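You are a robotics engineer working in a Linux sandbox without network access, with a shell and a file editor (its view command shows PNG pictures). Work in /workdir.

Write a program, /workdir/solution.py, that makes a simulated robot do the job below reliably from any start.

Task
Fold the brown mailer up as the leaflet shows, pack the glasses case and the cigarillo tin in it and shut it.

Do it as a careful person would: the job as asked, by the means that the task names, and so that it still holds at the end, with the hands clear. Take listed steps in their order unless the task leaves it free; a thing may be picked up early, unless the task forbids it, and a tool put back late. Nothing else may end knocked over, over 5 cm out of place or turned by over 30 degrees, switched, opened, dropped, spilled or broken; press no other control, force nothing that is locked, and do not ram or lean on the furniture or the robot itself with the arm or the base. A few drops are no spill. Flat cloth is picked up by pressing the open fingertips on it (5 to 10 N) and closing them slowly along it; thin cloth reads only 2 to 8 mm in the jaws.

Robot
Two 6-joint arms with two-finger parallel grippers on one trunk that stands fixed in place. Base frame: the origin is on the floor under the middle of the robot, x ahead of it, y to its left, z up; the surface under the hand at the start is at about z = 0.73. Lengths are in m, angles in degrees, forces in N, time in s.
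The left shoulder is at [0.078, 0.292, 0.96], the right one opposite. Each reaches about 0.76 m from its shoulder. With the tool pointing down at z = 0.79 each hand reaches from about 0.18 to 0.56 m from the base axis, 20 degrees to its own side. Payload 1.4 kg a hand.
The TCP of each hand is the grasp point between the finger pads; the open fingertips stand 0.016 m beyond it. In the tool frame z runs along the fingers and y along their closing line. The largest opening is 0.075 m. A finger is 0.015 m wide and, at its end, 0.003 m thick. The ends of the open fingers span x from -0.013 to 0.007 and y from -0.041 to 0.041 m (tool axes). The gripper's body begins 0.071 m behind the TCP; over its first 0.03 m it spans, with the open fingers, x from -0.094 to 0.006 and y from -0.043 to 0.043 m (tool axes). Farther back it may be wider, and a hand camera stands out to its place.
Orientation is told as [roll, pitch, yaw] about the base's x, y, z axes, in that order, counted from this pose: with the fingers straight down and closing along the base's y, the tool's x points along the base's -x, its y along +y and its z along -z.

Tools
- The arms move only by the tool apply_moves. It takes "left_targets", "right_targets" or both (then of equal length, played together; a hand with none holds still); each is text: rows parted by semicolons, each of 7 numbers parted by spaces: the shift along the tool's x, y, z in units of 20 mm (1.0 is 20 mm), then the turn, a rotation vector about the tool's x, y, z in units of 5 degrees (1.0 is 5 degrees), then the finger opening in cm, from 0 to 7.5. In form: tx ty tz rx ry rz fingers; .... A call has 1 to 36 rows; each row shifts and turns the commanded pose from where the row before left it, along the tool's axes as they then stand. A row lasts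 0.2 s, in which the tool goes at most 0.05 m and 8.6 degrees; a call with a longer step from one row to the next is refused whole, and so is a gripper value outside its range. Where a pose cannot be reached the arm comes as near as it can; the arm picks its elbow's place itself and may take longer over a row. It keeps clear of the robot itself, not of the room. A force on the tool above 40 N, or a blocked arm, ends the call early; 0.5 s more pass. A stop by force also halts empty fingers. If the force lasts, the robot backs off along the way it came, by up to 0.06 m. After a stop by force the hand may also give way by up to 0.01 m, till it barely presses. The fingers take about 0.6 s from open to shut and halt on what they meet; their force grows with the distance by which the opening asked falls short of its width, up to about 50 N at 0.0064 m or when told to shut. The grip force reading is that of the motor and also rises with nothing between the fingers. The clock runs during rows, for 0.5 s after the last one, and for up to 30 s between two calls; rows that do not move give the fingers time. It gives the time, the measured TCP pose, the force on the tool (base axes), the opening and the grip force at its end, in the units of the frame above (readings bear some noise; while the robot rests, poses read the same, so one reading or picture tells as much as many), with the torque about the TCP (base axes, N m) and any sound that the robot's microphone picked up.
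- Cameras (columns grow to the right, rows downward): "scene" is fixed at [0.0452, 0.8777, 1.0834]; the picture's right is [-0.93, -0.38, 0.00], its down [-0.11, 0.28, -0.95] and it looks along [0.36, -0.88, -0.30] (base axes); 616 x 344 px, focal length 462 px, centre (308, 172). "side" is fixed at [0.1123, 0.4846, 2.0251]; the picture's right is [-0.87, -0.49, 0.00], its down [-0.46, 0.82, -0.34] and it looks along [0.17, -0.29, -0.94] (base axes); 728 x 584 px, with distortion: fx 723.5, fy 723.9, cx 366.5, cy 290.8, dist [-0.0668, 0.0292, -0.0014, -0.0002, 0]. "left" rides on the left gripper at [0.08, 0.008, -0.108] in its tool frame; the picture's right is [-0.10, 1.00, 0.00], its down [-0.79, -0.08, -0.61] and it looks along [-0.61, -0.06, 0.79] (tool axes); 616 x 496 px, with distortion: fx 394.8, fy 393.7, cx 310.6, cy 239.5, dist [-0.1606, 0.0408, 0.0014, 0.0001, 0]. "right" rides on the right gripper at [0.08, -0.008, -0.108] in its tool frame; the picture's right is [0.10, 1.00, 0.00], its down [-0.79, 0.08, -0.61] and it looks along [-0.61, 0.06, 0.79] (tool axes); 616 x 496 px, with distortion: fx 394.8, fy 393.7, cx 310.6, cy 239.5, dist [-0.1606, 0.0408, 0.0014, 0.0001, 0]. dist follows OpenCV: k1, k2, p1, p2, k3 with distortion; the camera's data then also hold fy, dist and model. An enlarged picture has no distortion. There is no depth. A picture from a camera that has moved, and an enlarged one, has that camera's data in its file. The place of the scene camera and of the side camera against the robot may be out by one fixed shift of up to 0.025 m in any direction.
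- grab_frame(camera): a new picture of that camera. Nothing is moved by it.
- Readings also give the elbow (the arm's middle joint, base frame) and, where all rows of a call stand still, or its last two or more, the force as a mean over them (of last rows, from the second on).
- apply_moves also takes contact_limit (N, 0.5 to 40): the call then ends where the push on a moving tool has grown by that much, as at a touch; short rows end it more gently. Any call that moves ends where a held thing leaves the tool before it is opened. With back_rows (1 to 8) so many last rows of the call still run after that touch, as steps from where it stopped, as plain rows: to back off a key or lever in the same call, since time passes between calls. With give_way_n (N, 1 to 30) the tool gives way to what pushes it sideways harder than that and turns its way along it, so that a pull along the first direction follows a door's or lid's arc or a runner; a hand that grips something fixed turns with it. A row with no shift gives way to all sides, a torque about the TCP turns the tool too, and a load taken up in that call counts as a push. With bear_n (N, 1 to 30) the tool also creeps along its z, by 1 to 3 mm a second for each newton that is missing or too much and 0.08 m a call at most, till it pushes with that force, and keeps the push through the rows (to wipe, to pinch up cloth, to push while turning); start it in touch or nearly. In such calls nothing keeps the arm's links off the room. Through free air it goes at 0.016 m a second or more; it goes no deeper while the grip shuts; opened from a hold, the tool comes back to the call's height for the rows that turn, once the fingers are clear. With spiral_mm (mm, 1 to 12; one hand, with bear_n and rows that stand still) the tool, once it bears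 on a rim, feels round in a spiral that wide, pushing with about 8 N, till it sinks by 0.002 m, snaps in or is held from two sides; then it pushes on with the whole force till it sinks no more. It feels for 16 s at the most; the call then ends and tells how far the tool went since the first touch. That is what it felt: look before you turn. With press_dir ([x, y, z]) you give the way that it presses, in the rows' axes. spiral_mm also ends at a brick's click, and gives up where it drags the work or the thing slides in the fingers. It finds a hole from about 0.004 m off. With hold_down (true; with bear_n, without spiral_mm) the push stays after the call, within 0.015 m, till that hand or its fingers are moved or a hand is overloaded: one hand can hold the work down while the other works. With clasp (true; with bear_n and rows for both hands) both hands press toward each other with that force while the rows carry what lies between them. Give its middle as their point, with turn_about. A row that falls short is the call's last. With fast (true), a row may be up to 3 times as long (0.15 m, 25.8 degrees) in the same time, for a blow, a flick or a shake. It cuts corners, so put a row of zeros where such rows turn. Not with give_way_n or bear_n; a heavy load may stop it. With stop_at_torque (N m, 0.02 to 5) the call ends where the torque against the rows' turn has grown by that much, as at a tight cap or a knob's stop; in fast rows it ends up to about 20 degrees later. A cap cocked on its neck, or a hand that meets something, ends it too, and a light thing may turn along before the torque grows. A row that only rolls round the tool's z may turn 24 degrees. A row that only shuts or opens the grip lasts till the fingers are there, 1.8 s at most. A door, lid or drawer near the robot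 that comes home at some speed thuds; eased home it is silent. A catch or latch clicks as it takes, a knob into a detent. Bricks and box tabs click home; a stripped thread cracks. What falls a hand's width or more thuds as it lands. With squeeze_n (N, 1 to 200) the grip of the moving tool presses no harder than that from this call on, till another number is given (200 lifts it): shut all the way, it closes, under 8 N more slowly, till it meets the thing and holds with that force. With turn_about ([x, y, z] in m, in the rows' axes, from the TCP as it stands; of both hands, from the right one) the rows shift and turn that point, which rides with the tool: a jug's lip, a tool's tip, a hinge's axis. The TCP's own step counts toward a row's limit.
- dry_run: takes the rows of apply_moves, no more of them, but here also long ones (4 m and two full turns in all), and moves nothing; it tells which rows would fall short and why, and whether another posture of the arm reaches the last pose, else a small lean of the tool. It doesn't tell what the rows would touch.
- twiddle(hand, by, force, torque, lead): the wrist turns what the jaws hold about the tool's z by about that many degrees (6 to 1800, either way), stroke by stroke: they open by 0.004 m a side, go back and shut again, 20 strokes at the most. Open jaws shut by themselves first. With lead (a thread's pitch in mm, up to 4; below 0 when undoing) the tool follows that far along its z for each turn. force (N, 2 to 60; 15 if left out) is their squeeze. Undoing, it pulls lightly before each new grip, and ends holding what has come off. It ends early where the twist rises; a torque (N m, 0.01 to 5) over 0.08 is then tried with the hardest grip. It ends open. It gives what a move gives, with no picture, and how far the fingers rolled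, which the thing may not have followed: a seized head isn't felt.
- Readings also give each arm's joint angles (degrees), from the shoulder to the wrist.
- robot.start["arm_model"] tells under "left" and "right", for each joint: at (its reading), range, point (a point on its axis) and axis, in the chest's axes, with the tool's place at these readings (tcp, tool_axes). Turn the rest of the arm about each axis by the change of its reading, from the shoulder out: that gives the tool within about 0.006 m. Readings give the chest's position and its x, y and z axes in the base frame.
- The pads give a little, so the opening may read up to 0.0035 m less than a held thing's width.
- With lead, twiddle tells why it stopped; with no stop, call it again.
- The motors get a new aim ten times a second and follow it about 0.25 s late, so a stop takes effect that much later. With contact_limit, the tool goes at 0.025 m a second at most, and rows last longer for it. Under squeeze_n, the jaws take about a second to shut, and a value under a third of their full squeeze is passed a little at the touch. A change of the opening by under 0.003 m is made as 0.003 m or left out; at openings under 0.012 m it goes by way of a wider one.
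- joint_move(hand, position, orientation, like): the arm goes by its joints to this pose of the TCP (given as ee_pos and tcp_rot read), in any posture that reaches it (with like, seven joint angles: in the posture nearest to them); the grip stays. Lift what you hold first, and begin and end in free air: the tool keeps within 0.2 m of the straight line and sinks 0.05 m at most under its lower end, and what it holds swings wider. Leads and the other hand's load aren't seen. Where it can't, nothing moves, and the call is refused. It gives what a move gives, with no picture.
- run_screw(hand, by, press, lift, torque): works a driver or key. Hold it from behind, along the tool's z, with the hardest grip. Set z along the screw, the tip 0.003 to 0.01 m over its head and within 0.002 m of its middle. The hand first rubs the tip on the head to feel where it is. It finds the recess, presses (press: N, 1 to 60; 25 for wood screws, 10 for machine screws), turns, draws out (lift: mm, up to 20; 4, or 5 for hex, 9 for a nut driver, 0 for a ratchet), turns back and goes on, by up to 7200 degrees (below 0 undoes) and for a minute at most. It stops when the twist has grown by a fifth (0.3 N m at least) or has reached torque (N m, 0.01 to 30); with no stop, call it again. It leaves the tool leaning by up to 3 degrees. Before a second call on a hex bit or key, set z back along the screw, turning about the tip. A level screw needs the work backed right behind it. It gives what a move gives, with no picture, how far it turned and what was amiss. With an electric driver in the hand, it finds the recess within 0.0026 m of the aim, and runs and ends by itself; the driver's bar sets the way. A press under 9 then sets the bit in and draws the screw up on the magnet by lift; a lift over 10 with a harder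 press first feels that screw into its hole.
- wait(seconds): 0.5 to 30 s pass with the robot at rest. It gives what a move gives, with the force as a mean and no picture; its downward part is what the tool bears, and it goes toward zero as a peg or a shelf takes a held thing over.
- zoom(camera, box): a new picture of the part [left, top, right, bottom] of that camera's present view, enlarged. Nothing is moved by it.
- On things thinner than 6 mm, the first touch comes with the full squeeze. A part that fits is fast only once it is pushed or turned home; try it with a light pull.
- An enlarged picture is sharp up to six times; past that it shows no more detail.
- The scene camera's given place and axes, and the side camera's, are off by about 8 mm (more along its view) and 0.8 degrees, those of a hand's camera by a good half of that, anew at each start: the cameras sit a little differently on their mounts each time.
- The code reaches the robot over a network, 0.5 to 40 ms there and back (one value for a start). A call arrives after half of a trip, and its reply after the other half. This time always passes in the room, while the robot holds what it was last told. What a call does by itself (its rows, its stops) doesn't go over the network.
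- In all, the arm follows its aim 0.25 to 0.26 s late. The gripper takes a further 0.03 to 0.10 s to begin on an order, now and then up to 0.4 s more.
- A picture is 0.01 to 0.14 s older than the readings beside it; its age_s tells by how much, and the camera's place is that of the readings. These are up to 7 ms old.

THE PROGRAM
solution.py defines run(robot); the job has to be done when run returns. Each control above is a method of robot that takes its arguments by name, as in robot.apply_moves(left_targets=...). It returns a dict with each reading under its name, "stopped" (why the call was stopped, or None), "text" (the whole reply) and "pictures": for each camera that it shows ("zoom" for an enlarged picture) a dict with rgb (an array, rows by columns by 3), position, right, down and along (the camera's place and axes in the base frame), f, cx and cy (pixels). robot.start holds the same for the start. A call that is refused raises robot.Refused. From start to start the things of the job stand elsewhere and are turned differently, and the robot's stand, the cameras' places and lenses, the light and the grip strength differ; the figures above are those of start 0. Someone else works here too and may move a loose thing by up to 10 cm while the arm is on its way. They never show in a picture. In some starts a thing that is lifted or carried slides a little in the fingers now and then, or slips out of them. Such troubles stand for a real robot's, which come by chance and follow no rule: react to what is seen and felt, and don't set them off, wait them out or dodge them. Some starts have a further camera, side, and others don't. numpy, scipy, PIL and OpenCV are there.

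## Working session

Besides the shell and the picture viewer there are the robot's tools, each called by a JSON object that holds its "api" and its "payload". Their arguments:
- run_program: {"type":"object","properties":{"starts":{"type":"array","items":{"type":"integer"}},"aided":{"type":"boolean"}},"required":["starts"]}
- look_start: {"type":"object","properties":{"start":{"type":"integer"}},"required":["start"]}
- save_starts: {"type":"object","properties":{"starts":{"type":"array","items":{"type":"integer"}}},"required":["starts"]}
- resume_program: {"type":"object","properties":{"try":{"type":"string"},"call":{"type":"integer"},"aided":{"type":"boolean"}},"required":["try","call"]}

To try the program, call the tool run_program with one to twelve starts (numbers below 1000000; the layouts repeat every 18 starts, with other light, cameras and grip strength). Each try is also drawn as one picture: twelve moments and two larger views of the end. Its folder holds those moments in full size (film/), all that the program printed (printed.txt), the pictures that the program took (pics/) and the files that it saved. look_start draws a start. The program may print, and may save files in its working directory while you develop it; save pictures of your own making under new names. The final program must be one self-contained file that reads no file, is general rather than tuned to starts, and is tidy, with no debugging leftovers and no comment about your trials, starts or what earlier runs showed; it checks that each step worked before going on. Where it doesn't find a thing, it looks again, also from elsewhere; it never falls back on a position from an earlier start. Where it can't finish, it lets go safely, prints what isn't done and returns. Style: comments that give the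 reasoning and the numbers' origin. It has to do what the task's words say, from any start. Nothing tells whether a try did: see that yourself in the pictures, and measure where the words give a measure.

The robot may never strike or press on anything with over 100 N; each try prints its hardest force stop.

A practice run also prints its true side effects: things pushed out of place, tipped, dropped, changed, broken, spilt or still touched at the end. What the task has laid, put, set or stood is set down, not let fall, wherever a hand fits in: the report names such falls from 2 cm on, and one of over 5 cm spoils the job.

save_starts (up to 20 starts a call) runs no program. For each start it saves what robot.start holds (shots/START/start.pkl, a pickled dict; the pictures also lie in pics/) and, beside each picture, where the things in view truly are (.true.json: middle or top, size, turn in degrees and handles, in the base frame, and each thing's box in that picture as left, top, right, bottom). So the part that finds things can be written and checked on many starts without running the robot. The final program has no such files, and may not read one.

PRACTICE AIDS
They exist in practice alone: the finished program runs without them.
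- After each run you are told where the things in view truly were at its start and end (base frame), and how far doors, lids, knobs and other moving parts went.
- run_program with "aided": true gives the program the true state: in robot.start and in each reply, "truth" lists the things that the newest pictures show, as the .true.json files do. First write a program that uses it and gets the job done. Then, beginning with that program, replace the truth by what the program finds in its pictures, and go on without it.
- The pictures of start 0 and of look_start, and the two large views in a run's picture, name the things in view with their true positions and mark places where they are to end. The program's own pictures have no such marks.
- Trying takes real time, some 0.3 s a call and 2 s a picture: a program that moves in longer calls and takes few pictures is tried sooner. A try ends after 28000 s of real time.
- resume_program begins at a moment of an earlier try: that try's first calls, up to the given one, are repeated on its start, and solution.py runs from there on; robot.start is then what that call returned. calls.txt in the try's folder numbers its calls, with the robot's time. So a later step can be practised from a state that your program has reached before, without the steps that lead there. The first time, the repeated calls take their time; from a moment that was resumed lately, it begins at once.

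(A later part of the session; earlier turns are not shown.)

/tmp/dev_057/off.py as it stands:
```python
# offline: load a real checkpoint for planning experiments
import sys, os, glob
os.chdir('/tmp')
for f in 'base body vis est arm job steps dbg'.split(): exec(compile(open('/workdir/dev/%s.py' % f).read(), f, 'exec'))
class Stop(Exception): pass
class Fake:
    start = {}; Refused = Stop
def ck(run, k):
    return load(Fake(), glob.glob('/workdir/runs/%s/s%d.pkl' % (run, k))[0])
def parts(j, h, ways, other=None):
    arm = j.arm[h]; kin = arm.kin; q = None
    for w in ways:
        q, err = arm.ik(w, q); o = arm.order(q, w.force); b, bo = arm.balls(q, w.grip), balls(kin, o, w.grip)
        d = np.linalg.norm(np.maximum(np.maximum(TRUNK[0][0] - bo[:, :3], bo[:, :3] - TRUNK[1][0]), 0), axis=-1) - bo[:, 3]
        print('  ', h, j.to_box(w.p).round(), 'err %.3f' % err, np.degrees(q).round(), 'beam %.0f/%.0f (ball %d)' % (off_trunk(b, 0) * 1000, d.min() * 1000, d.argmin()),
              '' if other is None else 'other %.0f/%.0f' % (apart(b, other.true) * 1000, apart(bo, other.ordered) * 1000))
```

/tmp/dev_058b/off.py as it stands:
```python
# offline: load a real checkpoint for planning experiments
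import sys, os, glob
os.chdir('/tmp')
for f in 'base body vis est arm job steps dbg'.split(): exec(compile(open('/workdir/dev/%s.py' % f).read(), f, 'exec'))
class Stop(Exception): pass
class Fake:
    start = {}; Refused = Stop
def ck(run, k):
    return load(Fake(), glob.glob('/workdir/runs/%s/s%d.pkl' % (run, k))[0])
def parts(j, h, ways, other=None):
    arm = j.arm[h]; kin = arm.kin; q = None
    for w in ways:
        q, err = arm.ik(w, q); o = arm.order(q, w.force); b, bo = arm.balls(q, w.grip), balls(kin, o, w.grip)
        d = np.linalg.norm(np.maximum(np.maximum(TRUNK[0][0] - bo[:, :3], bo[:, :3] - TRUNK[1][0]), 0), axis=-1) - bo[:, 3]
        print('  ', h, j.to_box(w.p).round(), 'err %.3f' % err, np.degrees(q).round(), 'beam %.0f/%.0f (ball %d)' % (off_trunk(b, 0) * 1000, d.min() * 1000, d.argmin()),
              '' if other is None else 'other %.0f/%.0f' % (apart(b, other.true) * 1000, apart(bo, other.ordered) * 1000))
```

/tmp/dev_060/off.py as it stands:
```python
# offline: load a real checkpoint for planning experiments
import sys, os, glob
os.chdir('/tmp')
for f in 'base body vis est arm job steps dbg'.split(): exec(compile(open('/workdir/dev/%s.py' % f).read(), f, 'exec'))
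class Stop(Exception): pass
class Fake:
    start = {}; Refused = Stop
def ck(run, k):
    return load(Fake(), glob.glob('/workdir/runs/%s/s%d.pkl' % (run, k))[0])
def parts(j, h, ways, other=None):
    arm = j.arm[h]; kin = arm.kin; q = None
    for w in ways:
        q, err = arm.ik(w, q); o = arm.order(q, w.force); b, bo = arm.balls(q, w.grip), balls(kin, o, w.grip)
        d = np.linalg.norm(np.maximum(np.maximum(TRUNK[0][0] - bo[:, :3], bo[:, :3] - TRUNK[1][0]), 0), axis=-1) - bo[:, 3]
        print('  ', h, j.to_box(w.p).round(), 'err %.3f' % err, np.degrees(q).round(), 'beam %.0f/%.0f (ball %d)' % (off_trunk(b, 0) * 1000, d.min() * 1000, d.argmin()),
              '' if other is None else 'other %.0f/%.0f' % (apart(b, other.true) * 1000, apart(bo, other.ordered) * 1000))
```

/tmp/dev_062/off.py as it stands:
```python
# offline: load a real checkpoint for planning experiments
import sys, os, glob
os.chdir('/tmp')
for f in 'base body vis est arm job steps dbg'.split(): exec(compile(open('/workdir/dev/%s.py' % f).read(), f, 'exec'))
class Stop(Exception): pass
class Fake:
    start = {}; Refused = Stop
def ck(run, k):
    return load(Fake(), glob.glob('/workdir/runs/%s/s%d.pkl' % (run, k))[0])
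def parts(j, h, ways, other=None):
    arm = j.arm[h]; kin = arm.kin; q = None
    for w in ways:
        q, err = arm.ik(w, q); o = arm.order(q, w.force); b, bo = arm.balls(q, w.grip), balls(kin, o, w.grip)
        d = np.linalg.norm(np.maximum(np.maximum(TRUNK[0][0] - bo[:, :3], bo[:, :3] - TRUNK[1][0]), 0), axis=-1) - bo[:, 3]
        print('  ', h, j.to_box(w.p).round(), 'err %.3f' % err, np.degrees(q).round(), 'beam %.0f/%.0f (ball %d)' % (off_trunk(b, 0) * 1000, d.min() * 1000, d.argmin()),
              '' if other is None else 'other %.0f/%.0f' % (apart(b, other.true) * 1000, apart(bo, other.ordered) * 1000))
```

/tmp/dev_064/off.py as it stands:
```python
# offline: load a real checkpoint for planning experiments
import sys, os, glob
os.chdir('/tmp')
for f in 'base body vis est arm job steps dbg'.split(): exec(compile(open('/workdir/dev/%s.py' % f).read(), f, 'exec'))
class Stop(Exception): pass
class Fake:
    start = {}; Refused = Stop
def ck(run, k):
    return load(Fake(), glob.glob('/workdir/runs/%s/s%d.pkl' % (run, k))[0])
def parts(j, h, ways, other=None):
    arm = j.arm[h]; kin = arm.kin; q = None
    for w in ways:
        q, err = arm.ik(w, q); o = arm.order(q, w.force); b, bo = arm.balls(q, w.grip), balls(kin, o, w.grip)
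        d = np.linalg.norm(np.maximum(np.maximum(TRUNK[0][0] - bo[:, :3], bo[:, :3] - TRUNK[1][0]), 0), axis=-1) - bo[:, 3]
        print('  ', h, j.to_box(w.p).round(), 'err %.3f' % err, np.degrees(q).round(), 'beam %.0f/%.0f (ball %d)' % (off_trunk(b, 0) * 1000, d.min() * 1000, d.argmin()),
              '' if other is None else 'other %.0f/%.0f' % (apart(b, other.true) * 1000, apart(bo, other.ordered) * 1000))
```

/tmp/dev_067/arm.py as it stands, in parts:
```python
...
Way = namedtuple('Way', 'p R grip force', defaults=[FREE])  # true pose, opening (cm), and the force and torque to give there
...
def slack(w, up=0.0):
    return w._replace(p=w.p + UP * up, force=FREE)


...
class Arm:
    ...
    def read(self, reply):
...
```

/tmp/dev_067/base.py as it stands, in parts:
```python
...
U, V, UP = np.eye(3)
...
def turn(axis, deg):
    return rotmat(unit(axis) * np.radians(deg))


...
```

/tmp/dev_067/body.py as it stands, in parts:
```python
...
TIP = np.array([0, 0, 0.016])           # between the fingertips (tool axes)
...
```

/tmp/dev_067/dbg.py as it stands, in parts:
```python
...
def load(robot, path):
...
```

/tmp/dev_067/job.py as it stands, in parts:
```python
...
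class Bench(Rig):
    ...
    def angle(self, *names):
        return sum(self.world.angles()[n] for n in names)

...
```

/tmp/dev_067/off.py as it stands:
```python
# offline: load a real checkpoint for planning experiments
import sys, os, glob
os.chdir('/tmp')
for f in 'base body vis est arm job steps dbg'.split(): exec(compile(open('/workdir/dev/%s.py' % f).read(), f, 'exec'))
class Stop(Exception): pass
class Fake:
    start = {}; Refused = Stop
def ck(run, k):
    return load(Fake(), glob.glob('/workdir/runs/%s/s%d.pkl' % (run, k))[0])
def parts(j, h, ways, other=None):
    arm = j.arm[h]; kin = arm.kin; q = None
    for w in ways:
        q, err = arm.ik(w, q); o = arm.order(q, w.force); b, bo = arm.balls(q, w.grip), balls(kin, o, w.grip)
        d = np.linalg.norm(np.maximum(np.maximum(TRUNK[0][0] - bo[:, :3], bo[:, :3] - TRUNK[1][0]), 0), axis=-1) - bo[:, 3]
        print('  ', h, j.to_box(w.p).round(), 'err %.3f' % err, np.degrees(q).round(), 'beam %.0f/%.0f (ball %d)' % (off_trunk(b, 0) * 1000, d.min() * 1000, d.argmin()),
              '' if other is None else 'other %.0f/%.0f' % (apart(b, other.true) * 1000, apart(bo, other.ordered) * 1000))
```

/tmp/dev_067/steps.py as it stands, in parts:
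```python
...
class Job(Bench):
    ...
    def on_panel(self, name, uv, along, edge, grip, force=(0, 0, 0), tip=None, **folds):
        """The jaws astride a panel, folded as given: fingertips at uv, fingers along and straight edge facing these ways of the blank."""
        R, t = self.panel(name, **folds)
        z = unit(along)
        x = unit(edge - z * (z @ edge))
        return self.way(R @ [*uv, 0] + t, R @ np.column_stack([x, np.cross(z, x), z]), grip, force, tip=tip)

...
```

```bash
cd /workdir; grep -n "^21[3-9]\|^ *21[3-9]" runs/067_start127/calls.txt | cut -c1-400; ls runs/067_start127 runs/067_start127/film; cat > /tmp/g1.py <<'E'
exec(open('/workdir/dev/off.py').read())
j = ck('067_start127', 7); W=j.world
f=open('/workdir/runs/067_start127/looks.pkl','rb')
while True:
    r=pickle.load(f)
    if '#213 ' in r['where']: break
W.x,W.P=r['post'][:2]
h='right'; s=-1; name='fearR'; self=j; ear=j.angle(name); print(ear, W.pose, np.degrees(j.arm[h].kin.lim).round().T)
def at(o, deg, grip=0, wall=91, lag=0):
    slant = o[0] + np.interp(deg - lag - ear, (7, 45), (0, o[2]))
    return self.on_panel(name, (-99, s * 132), turn(UP, s * slant) @ U, -s * V, grip, **{'front': wall, name: deg})
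def astride(o, deg, wall, spare=0, push=0):
    w, behind = at(o, o[1], 0, wall, o[1] - deg), np.radians(o[1] - deg)
    pad = 54 * np.sin(behind) + 1.5 + spare
    grip = min(7.5, 4 + (o[1] - ear) * 0.07, pad / 5 if push else 7.5)
    off = w.R[:, 1] * np.sign(w.R[:, 1] @ (at(o, o[1] - 10, 0, wall, o[1] - 10 - deg).p - w.p))
    shift = w.R[:, 0] * max(0, 48 - 54 * np.cos(behind)) + off * (pad - grip * 5) - UP * 10
    return Way(w.p + shift / 1000, w.R, grip, np.r_[-off * push, np.cross(w.R @ TIP, -off * push) * 0.5])
def open_round(o): return astride(o, ear, self.angle('front'), np.interp(o[1] - ear, (0, 35), (18, 7)))
def drawn(o): return [astride(o, deg, 91, 0, 2.5) for deg in np.arange(o[1] - 26, ear - 4, -7)[::-1]]
o=(15,62.62,7)
ways=[open_round(o)]+drawn(o); ways+= [at(o,o[1],ways[-1].grip), at(o,o[1])]+[at(o,d) for d in (90,120,153)]
parts(j,h,ways)
print([round(w.grip,1) for w in ways])
w=at(o,o[1]); 
parts(j,h,[w._replace(p=w.p-w.R[:,2]*d) for d in (0,.01,.02,.03,.04)]+[slack(w._replace(p=w.p-w.R[:,2]*.04),z) for z in (.01,.02,.03)])
E
python3 /tmp/g1.py
```

```text
213:213 337.1 s zoom
214:214 339.1 s apply_moves
215:215 344.8 s apply_moves
216:216 347.1 s apply_moves
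217:217 349.1 s apply_moves
218:218 350.4 s apply_moves
219:219 351.7 s apply_moves
runs/067_start127:
calls.txt
film
film.png
kin.pkl
log.txt
looks.pkl
pics
printed.txt
s1.pkl
s2.pkl
s3.pkl
s4.pkl
s5.pkl
s6.pkl
s7.pkl
solution.py

runs/067_start127/film:
00_0s.png
01_15s.png
02_45s.png
03_67s.png
04_91s.png
05_110s.png
06_138s.png
07_170s.png
08_204s.png
09_243s.png
10_313s.png
11_363s.png
-9.9020565532747 [0.4 0.3 0.1] [[-148.  -88.    2.  -88.    2. -118.]
 [ 173.  118.  175.   88.  178.  118.]]
   right [ -68. -118.   39.] err 0.000 [ 62.  61.  61.  53. 109.  80.] beam 11/16 (ball 42) 
   right [ -62. -111.   39.] err 0.000 [ 60.  69.  45.  64. 104.  79.] beam 25/34 (ball 42) 
   right [ -56. -112.   41.] err 0.000 [ 59.  70.  42.  65. 104.  78.] beam 31/40 (ball 42) 
   right [ -50. -112.   42.] err 0.000 [ 59.  71.  39.  67. 105.  78.] beam 36/45 (ball 42) 
   right [ -43. -111.   43.] err 0.000 [ 59.  73.  36.  68. 106.  78.] beam 40/49 (ball 42) 
   right [ -37. -110.   44.] err 0.000 [ 59.  76.  30.  71. 107.  78.] beam 44/52 (ball 42) 
   right [ -32. -108.   45.] err 0.000 [ 59.  78.  24.  74. 109.  78.] beam 47/55 (ball 42) 
   right [ -29. -110.   46.] err 0.000 [ 59.  78.  25.  73. 110.  78.] beam 49/57 (ball 42) 
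   right [ -27. -111.   47.] err 0.000 [ 59.  78.  26.  73. 111.  78.] beam 49/57 (ball 42) 
   right [ -27. -111.   57.] err 0.000 [ 59.  78.  23.  75. 111.  78.] beam 49/54 (ball 42) 
   right [ -27. -111.   57.] err 0.000 [ 59.  78.  23.  75. 111.  78.] beam 49/54 (ball 42) 
   right [-23. -95.  57.] err 0.000 [ 60.  72.  34.  60. 106.  50.] beam 45/51 (ball 42) 
   right [-28. -78.  57.] err 0.000 [60. 70. 39. 51. 97. 21.] beam 64/71 (ball 42) 
   right [-42. -64.  58.] err 0.000 [61. 70. 40. 49. 85. -9.] beam 106/89 (ball 58) 
[7.5, 7.5, 7.5, 7.5, 7.5, 7.5, np.float64(7.2), np.float64(6.2), np.float64(5.0), np.float64(5.0), 0, 0, 0, 0]
   right [ -27. -111.   57.] err 0.000 [ 59.  78.  23.  75. 111.  78.] beam 49/54 (ball 42) 
   right [ -30. -109.   67.] err 0.000 [ 60.  78.  20.  78. 111.  78.] beam 46/50 (ball 42) 
   right [ -34. -108.   76.] err 0.000 [ 60.  80.  14.  82. 111.  79.] beam 42/47 (ball 42) 
   right [ -37. -106.   85.] err 0.001 [ 60.  82.   9.  86. 111.  79.] beam 38/43 (ball 42) 
   right [ -40. -104.   95.] err 0.011 [ 61.  78.  14.  85. 111.  79.] beam 35/41 (ball 42) 
   right [ -40. -104.  105.] err 0.005 [ 61.  87.   2.  88. 111.  79.] beam 35/39 (ball 42) 
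   right [ -40. -104.  115.] err 0.009 [ 61.  83.   2.  88. 111.  79.] beam 40/46 (ball 42) 
   right [ -40. -104.  125.] err 0.009 [ 61.  81.   2.  88. 111.  79.] beam 48/55 (ball 42) 
```

```bash
cd /workdir; sed -n '215,245p' runs/067_start116/log.txt | cut -c1-190; echo; awk '/^-- 12 /,/^-- 13 /' runs/067_start119/log.txt | cut -c1-190; sed -n 262,330p dev/steps.py
```

```text
445.3 #282 recover:2041 20.3s LOOK m0.84 box [ 0.3 -0.1  0.2] topR+132 outerR+31 bearL-4 
   best -20
468.7 #283 travel:1064 |  | l [67 95 85] e[-1 0 -2] g40 F[-5 0 0]
468.7 #286 back_wall:1635 0.4s LOOK m0.84 box [ 0.4 -0.   0.3] topR+133 outerR+28 bearL-4 
470.4 #287 back_wall:1637 |  | l [65 96 40] e[-3 1 -3] g30 F[-1 0 1]
471.8 #288 back_wall:1638 |  | l [66 95 39] e[-2 0 -3] g2 F[0 -1 3]
476.3 #289 back_wall:1649 | bearR=88 back=92 bearL=89 box 378 169 1 t0 | l [25 95 27] e[-8 0 -9] g2 F[4 0 2]
477.2 #290 back_wall:1651 | bearR=86 back=89 | l [27 96 28] e[-8 1 -9] g2 F[2 1 3]
477.2 #293 back_wall:1652 1.0s LOOK m0.84 box [0.7 0.4 0.5] topR+133 outerR+28 
481.6 #294 lift_off:1257 |  | r [21 -29 110] e[-1 -1 -5] g0 F[0 0 -1]
   best (15, 40)
484.6 #295 travel:1064 | innerR=0 topR=46 | r [30 -94 113] e[-1 0 -2] g30 F[-1 -3 -1]
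484.6 #298 roll:1719 0.4s LOOK m0.89 box [0.3 0.2 0.5] topR+143 outerR+45 
487.4 #299 roll:1722 | outerR=39 | r [27 -96 27] e[-5 -2 -4] g30 F[0 -1 1]
489.9 #300 press_home:1668 | outerR=37 fearR=87 bearR=89 box 377 168 1 t0 | r [25 -93 26] e[-7 1 -6] g2 F[1 3 0]
491.9 #301 press_home:1668 |  box 376 168 1 t0 | r [26 -95 26] e[-5 0 -4] g2 F[1 2 0]
493.8 #302 press_home:1668 |  | r [26 -94 26] e[-5 0 -1] g2 F[1 2 0]
495.7 #303 press_home:1668 |  | r [26 -94 26] e[-6 0 -7] g2 F[1 2 0]
497.6 #304 press_home:1668 |  | r [26 -95 26] e[-6 0 -3] g2 F[1 3 0]
499.0 #305 let_go:1262 | fearR=86 bearR=86 | r [26 -95 26] e[-6 0 -3] g40 F[1 0 0]
   best 0.08
   best 0
500.9 #306 let_go:1271 |  | r [-29 -95 95] e[-2 0 -5] g40 F[0 0 -2]
500.9 #309 roll:1735 11.7s LOOK m0.81 box [0.6 0.8 0.2] topR+141 outerR+56 
   best (15, 40)
515.6 #310 travel:1064 |  | r [32 -98 113] e[0 -4 -2] g30 F[-2 -3 1]
515.6 #313 roll:1719 0.4s LOOK m0.93 box [0.3 0.4 0.2] topR+141 outerR+56 
518.3 #314 roll:1722 |  | r [31 -99 28] e[-1 -4 -3] g30 F[-1 1 0]
520.2 #315 press_home:1668 | bearR=88 box 375 167 1 t0 | r [30 -94 24] e[-2 0 -8] g2 F[1 2 0]
522.1 #316 press_home:1668 |  | r [28 -95 24] e[-3 0 -6] g2 F[0 3 0]
524.1 #317 press_home:1668 |  | r [28 -95 24] e[-4 0 -3] g2 F[0 2 -2]

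-- 12 pack the cigarillo tin #434
675.8 #435 travel:1064 |  | l [-100 241 224] e[0 1 0] g74 F[-1 0 0]
   best (1, 22, 22)
   best 0
682.5 #436 travel:1064 |  | r [62 -488 120] e[-3 0 -2] g75 F[-3 0 0]
685.4 #438 travel:1064 |   tin 425 -393 747 58 t0 | r [91 -507 40] e[-5 0 -3] g75 F[-1 0 2]
   best (1, 22, 22)
   best 0
690.2 #443 travel:1064 |  | r [44 -542 112] e[0 0 -2] g75 F[-3 0 0]
693.1 #445 travel:1064 |  | r [74 -561 31] e[-7 1 -4] g75 F[0 0 1]
697.4 #451 pick_up:1804 |   tin 426 -393 747 58 t0 | r [74 -561 10] e[-7 1 6] g75 F[-2 2 9]
700.1 #452 pick_up:1806 |   tin 424 -397 747 59 t0 | r [77 -565 10] e[-4 -3 5] g48 F[-3 1 10]
701.4 #453 pick_up:1809 |   tin 426 -396 769 59 t1 | r [77 -563 31] e[-4 -1 -4] g48 F[0 1 -2]
   STOP stopped in row 21 (right hand): the held thing left the tool; the commanded pose is now the measured one
   SOUND ['thud']
708.4 #456 travel:1064 |   tin 344 -21 739 187 t0 | r [-38 -197 102] e[0 0 0] g33 F[0 0 0]
708.4 #456 TROUBLE stopped in row 21 (right hand): the held thing left the tool; the commanded pose is now th
709.3 #457 hands_off:2025 |  | r [-38 -198 102] e[1 -1 -1] g33 F[0 0 1]
714.8 #458 travel:1064 |  | r [81 -562 35] e[0 0 0] g0 F[-3 0 0]
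716.3 #459 hands_off:2027 |  | r [75 -562 10] e[-6 0 5] g0 F[-2 1 9]
717.6 #460 let_go:1262 |  | r [82 -557 11] e[1 5 6] g30 F[-1 2 7]
   best 0.04
   best 0
719.6 #461 let_go:1271 |  | r [67 -556 97] e[-1 -1 -3] g30 F[0 0 -1]
719.6 #464 recover:2041 0.3s LOOK m0.94 box [1.7 1.9 0.3] front-3 
721.8 #465 travel:1064 |  | l [-99 240 222] e[0 0 -2] g74 F[1 2 0]
   best (1, 22, 22)
   best 0
724.7 #466 travel:1064 |  | r [45 -545 113] e[-1 -1 -1] g75 F[-3 1 0]
724.7 #467 TROUBLE the cigarillo tin is not where it was
725.8 #468 let_go:1262 |  | r [43 -545 113] e[-2 0 -1] g75 F[-3 1 0]
   best 0.04
   best 0
727.0 #469 let_go:1271 |  | r [46 -546 156] e[1 -1 2] g75 F[0 1 0]
728.8 #470 travel:1064 |  | l [-97 240 222] e[1 -1 -2] g74 F[2 1 0]
733.4 #471 travel:1064 |  | r [-59 -425 224] e[-4 3 0] g75 F[2 0 1]
736.1 #472 survey:1183 |  | l [-58 153 294] e[-1 0 -1] g0 F[-1 0 -2] r [-28 -294 294] e[0 2 0] g0 F[-1 -1 -1]
737.9 #475 survey:1183 |  | l [-135 147 225] e[-3 -1 1] g0 F[1 -1 2] r [-103 -301 222] e[1 0 -2] g0 F[1 0 1]
744.5 #479 travel:1064 |  | l [-98 243 222] e[1 2 -2] g75 F[-2 -1 -2]
   best (0, 22, 22)
   best 0
749.8 #480 travel:1064 |  | r [-23 -227 114] e[-2 1 0] g75 F[-3 -3 1]
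752.5 #482 travel:1064 |  | r [-26 -191 34] e[-3 -2 -1] g75 F[1 1 2]
756.7 #488 pick_up:1804 |  | r [-26 -191 5] e[-3 -2 0] g75 F[0 0 2]
759.5 #489 pick_up:1806 |   tin 341 -21 739 187 t0 | r [-25 -189 4] e[-2 -1 0] g48 F[0 -1 4]
760.8 #490 pick_up:1809 |   tin 342 -20 768 187 t0 | r [-24 -189 33] e[-1 -1 -2] g48 F[0 0 -2]
763.7 #491 travel:1064 |   tin 328 -29 835 176 t9 | r [-37 -201 99] e[-1 -3 -5] g48 F[2 2 -1]
763.7 #494 pack:1830 0.5s LOOK m0.97 box [ 1.5  1.  -0. ]  
766.9 #495 pack:1832 |   tin 390 169 835 175 t9 | r [14 -1 99] e[4 -3 -5] g48 F[-3 -6 -2]
770.6 #501 pack:1835 |   tin 385 171 833 176 t9 | r [8 0 96] e[-1 -3 2] g48 F[1 4 0]
775.2 #506 pack:1837 |   tin 384 170 775 176 t9 | r [5 0 40] e[-4 -2 -5] g48 F[0 0 0]
776.4 #507 pack:1841 |   tin 385 171 767 176 t9 | r [5 1 31] e[-4 -2 0] g48 F[0 -1 4]
777.5 #508 pack:1842 |  case 387 179 743 175 t0  tin 386 171 763 176 t0 | r [7 1 31] e[-2 -2 -1] g55 F[-2 -5 0]
779.6 #509 pack:1843 |  | r [-9 -19 110] e[2 -2 -4] g55 F[3 5 0]
779.6 #512 pack:1844 0.4s LOOK m0.96 box [1.9 1.5 0. ]  
-- 13 fold the flap #512
                return

    def roll(self, h):
        """Rolls a side wall over its two ears with the corner in the open jaws, pinches it, and presses its tabs home."""
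        s, n = SIDE[h], LETTER[h]
        e, outer, hook = s * V, self.angle('outer' + n), self.angle('top' + n, 'inner' + n)
        pinched = outer + hook > 240

        def at(u, pitch, v, z, tilt, grip, inward, down):
            return self.way((u, s * v, z), lean(0, pitch, -s * tilt), grip, -e * inward - UP * down, s)

        def swing(o):
            """The inner finger leads the hook over the ears, the outer one brings the wall up behind it."""
            ways, low = [], min(outer, 60)
            for a in np.linspace(low - 10, 82, 14):
                k, r, need = [np.interp(a, (low, low + 17, 82), x) for x in ((hook, hook + 8, max(70, hook + 8)), (22, 22, 28), (0.3, 2, 2.7))]
                along, t = rise(e, a + k)
                p = self.inner_hinge(h, 0, a, 10) + UP * 1.5 + along * r - t * 1.5
                span = np.clip(p[2] - 30, 0, 42)
                ways.append(at(*o, p @ e + span, p[2] - span, 45, span / 7, -need * t @ e, -need * t[2]))
            return ways

        def close(o):
            keys = [(*o, 47, 45, 6, 2.5, 2), (*o, 48, 30, 5.4, 3, 2.5), (*o, 47, 15, 4.8, 3, 3),
                    (22, 44, 43, 5, 4, 2.5, 4), (26, 47, 36, 0, 3.2, 2, 4), (26, 47, 30, 0, 2.4, 1, 2)]
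            return [at(u, pitch, 99.7, *k) for u, pitch, *k in via(keys, 16)]

        def outside(o):
            """Well clear of the hook, whose end overhangs the place where the fingers start."""
            return slack(self.heel(h, 170, 3)) if pinched else self.nudged(swing(o)[0], e * 25 + UP * 30)

        def plan(o):
            return [outside(o)] + few(swing(o), 3) * (not pinched) + few(close(o), 3) + [self.heel(h, 70, 0, 14)]

        options = [(15, 40), (20, 46), (5, 32)]
        if self.rolled:  # the pinch jolts the holding hand, whose reading must stay under the robot's stop
            o = self.pair(h, options, plan, [(-10, -s * 30), (-10, -s * 50), (10, -s * 40)], LID, press=9)
        else:  # the other hand holds the back wall
            o = self.best(h, options, plan, off=LID)
        self.travel(h, outside(o))
        self.look()
        self.heard = ''
        try:
            self.move({h: [self.heel(h, 86, 3)] if pinched else swing(o) + close(o)}, 0.01)
            if self.arm[h].short() @ self.world.frame()[0] @ e < 0.012:  # else the wall has not come up
                self.press_home(h)
            self.let_go(h)
        finally:
            if 'click' in self.heard:
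                self.world.lock(*[k + n for k in ('outer', 'top', 'inner', 'fear', 'bear')])
                self.rolled.append(h)
                self.anchor = None
        if h in self.rolled:
            self.look(5)
        else:
            self.world.expect(3, **{'fear' + n: 88, 'bear' + n: 88})
            self.look(5, 8, WALL_STATES[h][1:], **WALL_STATES[h][0])

    def first_side(self):
        for upright in np.linspace(86, 76, 9):  # the ear may slip in the jaws: a new grip is tried before making do with less
            if self.holding('left') and self.angle('back') > 75:
                break
            self.back_wall('left', upright)
        else:
            raise Halt('the back wall does not stay up')
        self.roll('right')
        if self.rolled:
            self.let_go('left')
            self.world.expect(2, back=89)
```

```bash
cd /workdir; grep -n "def update" -A75 dev/est.py | cut -d- -f2- | cut -c1-170
```

```text
269:    def update(self, views, others=()):
        for view in views:
            if view.name in HANDS:
                play = self.at[view.name + ' play']
                self.reset(play, 0, np.hypot(self.spread[play], 0.5 * view.bend))
        x, P = self.x, self.P
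        for view in views:  # first the panels that have not moved, view by view
            fits = [self.fit([view], start, x, P, (10, 6, 4), still=True) for start in (x, self.rough(view, x, P))]
            x, P = max(fits, key=lambda f: self.score(view, f[0]) - 0.5 * (f[0] - x) @ np.linalg.solve(P, f[0] - x))
        starts = np.tile(x, (1 + len(others), 1))
        for start, folds in zip(starts[1:], others):
            start[[self.hinge(n) for n in folds]] = np.radians(list(folds.values()))
        x = max((self.scan(views, start) for start in starts), key=lambda found: found[1])[0]
        for i in map(self.hinge, self.doubted):  # a crease that was found far off is not drawn back
            self.x[i] = np.clip(self.x[i], x[i] - np.sqrt(self.P[i, i]), x[i] + np.sqrt(self.P[i, i]))
        self.x, self.P = self.fit(views, x, self.x, self.P, (6, 4, 3))
        self.doubted = []

    def from_above(self, view, image):
        """The image laid on the table's map, 0 where the view shows nothing."""
        Rc, eye, _ = self.camera(view, self.x)
        C = (CELLS - eye) @ Rc
        px = view.pix(C)
        return sample(image.astype(np.float32), px) * view.sees(px) * (np.abs(C[..., :2]).max(2) < C[..., 2])

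    def shadow(self, eye, x):
        """The cells of the map that the mailer covers, as seen from the eye."""
        image = np.zeros(CELLS.shape[:2], np.float32)
        for R, t, p in zip(*self.panels(x), PANELS.values()):
            d = p.outline @ R[:, :2].T + t - eye
            corners = cell(eye + d * (TABLE - eye[2]) / np.minimum(d[:, 2:], -0.02))
            cv2.fillPoly(image, [np.round(corners).astype(np.int32)], 1)
        return image

    def locate(self, views):
        """Searches the whole table for the mailer as it is folded: card within its outline and none for 3 cm round it."""
        maps = [(self.from_above(v, v.card()), self.camera(v, self.x)[1]) for v in views]
        x, best, half = self.x.copy(), (-np.inf, None), int(0.36 / GRID)
        middle = np.round(cell(self.pose)).astype(int).tolist()
        for heading in np.radians(np.arange(-180, 180, 5)):
            x[self.at['box'][2]], total = heading, 0
            for seen, eye in maps:
                card = cv2.getRectSubPix(self.shadow(eye, x), (2 * half + 1,) * 2, middle)
                fits = cv2.filter2D(seen, -1, 2 * card - cv2.dilate(card, np.ones((15, 15))), borderType=cv2.BORDER_CONSTANT)
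                total = total + cv2.GaussianBlur(fits, (0, 0), 0.012 / GRID)  # the views disagree by some centimetres
            best = max(best, (total.max(), (*CELLS.reshape(-1, 3)[total.argmax(), :2], heading)))
        self.reset(self.at['box'], best[1], (0.02, 0.02, 0.07))
        views = sorted(views, key=lambda v: -self.edges(v, self.x).weight.sum())
        first = 3 if self.doubted else 1  # one view is too little to tell a crease's angle
        for some in [views[:first]] + [[v] for v in views[first:]]:
            self.update(some)

    def free_table(self, views):
        """For each cell, the distance to the nearest one that is unseen, or on a sharp edge in half the views of it.

        The table is plain and shadows are soft or move with the arms, so that is its rim, or something on it."""
        seen = edgy = 0
        for view in views:
            slope = np.hypot(*np.gradient(cv2.GaussianBlur(view.light, (0, 0), 1.2)))
            card = cv2.dilate(self.shadow(self.camera(view, self.x)[1], self.x), np.ones((5, 5)))
            seen = seen + self.from_above(view, view.hidden == 0)
            edgy = edgy + cv2.dilate(self.from_above(view, slope > 0.055) * (1 - card), np.ones((2, 2)))
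        taken = (edgy >= 0.45 * seen) & (self.shadow(self.frame()[1] + UP, self.x) == 0)
        _, labels, stats, _ = cv2.connectedComponentsWithStats(taken.astype(np.uint8))
        taken &= stats[labels, cv2.CC_STAT_AREA] > 100  # smaller specks are bits of shadow
        return cv2.distanceTransform((~taken).astype(np.uint8), cv2.DIST_L2, 5) * GRID


# ---------------------------------------------------------------- the goods

# Length, width and height (m), and a mix of red, green and blue that is high for that thing and not for card or table.
GOODS = {'glasses case': (np.array([0.135, 0.052, 0.021]), (-0.85, 0, 0.85)),
         'cigarillo tin': (np.array([0.105, 0.048, 0.018]), (0.75, -1.5, 0.75))}
BOARD = 0.008  # thickness of the board on which they lie at first
```

```bash
cd /workdir; sed -n 331,432p dev/steps.py; sed -n '/^BOARD/,$p' dev/est.py; sed -n '245,262p' runs/067_start116/log.txt | cut -c1-150
```

```text
            self.look(3, bearL=self.angle('bearL'))

    def jaws(self, pose, floor, end, slant, grip):
        """Across a thing that lies so, slanting toward one end so that the box's walls are missed; the tips 3 mm above its floor."""
        R = rotmat(UP * (pose[2] + np.pi * end)) @ lean(0, slant)
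        return Way([*pose[:2], floor + 0.003] + unit(R[:, 0] * [1, 1, 0]) * 0.002 - R @ (TIP + [0.005, 0, 0]), R, grip)

    def spot(self, h, name, floor, was):
        """Where the hand's camera sees the thing, the same way round as it was."""
        now = find_goods(self.world, [self.view(h)], name, floor)
        if now is None:
            raise Lost('the %s is not where it was' % name)
        return now - UP * np.pi * np.round((now[2] - was[2]) / np.pi)

    def in_jaws(self, h, name, slant):
        """How far the held thing has slid away from the camera. Its height is left free, so its width tells how near it is."""
        view, R = self.view(h), lean(0, slant)
        seen = [rays[own] for rays, own in outlines(view, name)]
        if not seen:
            raise Lost('the %s is not in the hand' % name)
        eye = R @ (view.p + self.world.x[self.world.at[h + ' cam'][:3]] - TIP - [0.005, 0, 0])
        meant = np.array([0.002, 0, 0, -0.003])
        slid = fit_block(name, max(seen, key=len), R @ view.R, eye, view.f[0], meant, [0.02, 0.002, 0.03, 0.005])[0] - meant[0]
        return np.clip(slid, -0.04, 0.04) if abs(slid) > 0.008 else 0  # less is within the error of this measure

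    def pick_up(self, h, name, put):
        """Grips the thing in its middle and lifts it a little. Gives the hand's slant, and the slant that it needs at the box.

        The two differ only where the trunk leaves no other way; the thing then levels itself as it is set down."""
        if name not in self.goods:
            raise Lost('the %s is not to be seen' % name)

        def pick(o):
            return self.jaws(self.goods[name], floor, o[0], o[1], 7.5)

        def vantage(slant):
            """From 11 cm the camera sees both ends, and the more upright the better."""
            R = self.jaws(self.goods[name], floor, o[0], slant, 0).R
            return Way([*self.goods[name][:2], floor + 0.02] - R @ [-0.035, 0, 0.11], R, 7.5)

        for _ in range(4):  # until it is still seen, from just above, where the hand has gone for it
            on_board = name in self.board and np.linalg.norm((self.goods[name] - self.board[name])[:2]) < 0.03
            floor = TABLE + BOARD * on_board
            options = [(end, slant - less, slant) for less in (0, 8, 15) for slant in (22, 27, 32, 40) for end in (0, 1)]
            o = self.best(h, options, lambda o: [pick(o)] + put(o[2]), enough=0.008)
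            self.travel(h, vantage(self.best(h, (0, 10, 20, 30, 40), lambda slant: [vantage(slant)], off=NAMES)))
            was, self.goods[name] = self.goods[name], self.spot(h, name, floor, self.goods[name])
            if (np.abs(self.goods[name] - was) < [0.02, 0.02, 0.2]).all():
                self.travel(h, slack(pick(o), 0.03))
                self.settle(h)
                near = self.spot(h, name, floor, self.goods[name])
                if (np.abs(near - self.goods[name]) < [0.02, 0.02, 0.2]).all():
                    break
                self.goods[name] = near
        else:
            raise Lost('the %s does not stay where it is seen' % name)
        self.move({h: [pick(o)]}, 0.008)
        self.taken_from = pick(o)._replace(grip=0)
        self.move({h: [self.taken_from]}, rest=4, squeeze_n=25)
        self.gripped(h, GOODS[name][0][1])
        self.arm[h].load = name
        self.move({h: [slack(self.taken_from, 0.03)]})
        return o[1:]

    def pack(self, name):
        """Lays the thing lengthwise on what is in the box already, in the very middle: the wings come down 10 mm from its ends."""
        h, size = 'right', GOODS[name][0]
        arm, wide = self.arm[h], size[1] * 100 + 0.7
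        level = TABLE + 2 * HALF + sum(GOODS[n][0][2] for n in self.packed)
        high, off = TABLE + 0.095 - level, 0  # the walls are 68 mm high

        def put(slant, grip=0, up=0):
            """The hand leans 9 degrees to the front, or its wrist would touch the lid; that lowers the thing's front edge by 4 mm."""
            at, D = np.r_[self.to_base([10, -1000 * off, 0])[:2], level + 0.004], turn(self.world.frame()[0] @ V, -9)
            w = self.jaws(np.r_[at[:2], self.world.pose[2] + np.pi / 2], at[2], 0, slant, grip)
            return Way(at + D @ (w.p - at) + UP * up, D @ w.R, grip)

        self.park('left')
        gripped_at, slant = self.pick_up(h, name, lambda slant: [put(slant, wide, high), put(slant, wide)])
        droop = size[0] / 2 * np.sin(np.radians(slant - gripped_at))
        high += droop
        self.travel(h, self.nudged(put(slant, 0, high), [-45, -200, 0]))
        self.look()
        self.gripped(h, size[1])
        self.move({h: [self.nudged(put(slant, 0, high), -25 * U), put(slant, 0, high)]})
        self.settle(h)
        off = self.in_jaws(h, name, gripped_at)
        self.move({h: [put(slant, 0, high - 0.01)]})
        self.settle(h)
        self.move({h: [put(slant, 0, 0.012 + droop)]}, 0.012)
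        if arm.short()[2] > 0.015:
            raise Halt('the %s does not go into the box' % name)
        arm.load = None
        self.move({h: [put(slant, 0, -0.002)]}, 0.008, rest=1, squeeze_n=8)
        self.move({h: [put(slant, wide)]}, rest=2)
        self.move({h: [put(slant, wide, high), self.nudged(put(slant, wide, high), [-20, -20, 10])]})
        if not self.inside(name, self.look(3)):
            raise Lost('the %s is not in the box' % name)
        self.packed.append(name)

    def inside(self, name, views):
        """Whether some view shows 15 square cm of that thing's colour through the box's mouth."""
BOARD = 0.008  # thickness of the board on which they lie at first


def coloured(view, name):
    rgb = cv2.blur(view.rgb, (3, 3))
    chroma = rgb @ GOODS[name][1] / (2 * rgb.mean(2) + 25)
    table = np.clip(np.percentile(chroma[view.hidden == 0], 70), -0.1, 0.05)  # the colour cast; the things read 0.2 to 0.3 more
    return ((chroma > table + 0.12) & (view.hidden == 0)).astype(np.uint8)


def outlines(view, name):
    """For each patch of the thing's colour: rays through its convex outline, and which of them are the thing's own edge."""
    patches = cv2.morphologyEx(coloured(view, name), cv2.MORPH_CLOSE, np.ones((7, 7)))  # bridges the case's seam
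    for blob in cv2.findContours(patches, cv2.RETR_EXTERNAL, cv2.CHAIN_APPROX_NONE)[0]:
        if len(blob) >= 60:
            hull = cv2.convexHull(blob)[:, 0]  # bridges print and glare
            px = np.vstack([np.linspace(a, b, 1 + np.abs(b - a).max() // 3, False) for a, b in zip(hull, np.roll(hull, -1, 0))])
            yield view.rays(px), np.all([view.sees(px + d) for d in product((-6, 6), repeat=2)], 0)


def fit_block(name, rays, Rc, eye, f, guess, sd):
    """x, y, yaw and floor height of the thing whose silhouette these rays touch."""
    # The corners are rounded and the foot lies in the dark, so the colour fills a block that is some 3 mm smaller all round.
    block = np.array(list(product((-0.5, 0.5), (-0.5, 0.5), (0.3, 1)))) * (GOODS[name][0] - [0.006, 0.004, 0.001])

    def misfit(pose):
        """How many pixels each point of the outline lies outside the silhouette of a block that lies so."""
        C = (block @ rotmat(UP * pose[2]).T + pose[[0, 1, 3]] - eye) @ Rc
        return np.r_[(rays @ ConvexHull(C[:, :2] / np.maximum(C[:, 2:], 0.01)).equations.T).max(1) * f, (pose - guess) / sd]

    return least_squares(misfit, guess, loss='soft_l1', f_scale=2, x_scale=[0.01, 0.01, 0.2, 0.01]).x


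def find_goods(world, views, name, floor):
    """x, y and yaw of the thing, lying at height floor, from the view that shows most of it; None if none shows half of it."""
    size, found = GOODS[name][0], []
    for view in views:
        Rc, eye, _ = world.camera(view, world.x)
        for rays, own in outlines(view, name):
            down = rays @ Rc.T
            top = (eye + down * (floor + 0.7 * size[2] - eye[2]) / np.minimum(down[:, 2:], -0.01))[:, :2].astype(np.float32)
            middle, sides, angle = cv2.minAreaRect(top)
            if (0.5 < cv2.contourArea(top) / size[:2].prod() < 2.2 and max(sides) < 1.5 * size[0] and min(sides) < 2 * size[1]
                    and 0.1 < middle[0] < 0.8 and abs(middle[1]) < 0.7):
                guess = np.array([*middle, np.radians(angle + 90 * (sides[0] < sides[1])), floor])
                found.append((own.sum() * own.mean() ** 2, (rays[own], Rc, eye, view.f[0], guess)))
    return fit_block(name, *max(found, key=lambda k: k[0])[1], [0.01, 0.01, 0.2, 1e-5])[:3] if found else None
524.1 #317 press_home:1668 |  | r [28 -95 24] e[-4 0 -3] g2 F[0 2 -2]
526.0 #318 press_home:1668 |  box 375 167 1 t1 | r [28 -95 23] e[-4 -1 -10] g2 F[0 4 0]
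527.9 #319 press_home:1668 | bearR=87 box 375 167 0 t1 | r [27 -95 24] e[-5 0 -6] g2 F[0 2 1]
529.3 #320 let_go:1262 | outerR=34 bearR=86 | r [26 -96 23] e[-5 -1 -6] g40 F[1 1 -1]
   best 0.08
   best 0
531.2 #321 let_go:1271 | outerR=37 box 375 167 1 t1 | r [-29 -94 95] e[-3 1 -5] g40 F[1 0 -1]
531.2 #324 roll:1735 14.3s LOOK m0.87 box [0.7 0.1 0.2] fearR+3 
   best (15, 40)
549.7 #325 travel:1064 |  | r [16 -215 72] e[-3 -3 -3] g37 F[0 1 2]
549.7 #328 roll:1719 0.3s LOOK m0.88 box [ 0.6 -0.1  0.1] fearR+3 
557.6 #329 roll:1722 | innerR=61 topR=99 outerR=90 fearR=90 bearR=90 box 376 172 1 t0 | r [19 -78 30] e[-9 10 -3] g25 F[-3 -1 7]
559.8 #330 press_home:1668 | innerR=83 topR=84 outerR=89 box 378 171 3 t0 | r [24 -82 30] e[-8 12 -2] g19 F[-1 2 -1]
561.7 #331 press_home:1668 | innerR=110 topR=70 bearL=87 box 379 170 3 t0 | r [26 -88 29] e[-6 7 -1] g9 F[1 5 -1]
563.3 #332 press_home:1672 | innerR=101 topR=79 box 380 169 4 t0 | r [27 -88 28] e[-4 7 6] g10 F[-4 -1 6]
   SOUND ['click', 'click']
564.3 #333 press_home:1672 | innerR=100 topR=80 | r [28 -88 28] e[-4 7 8] g10 F[-5 -1 7]
565.2 #334 press_home:1672 |  | r [30 -87 27] e[-2 7 9] g10 F[-4 0 10]
```

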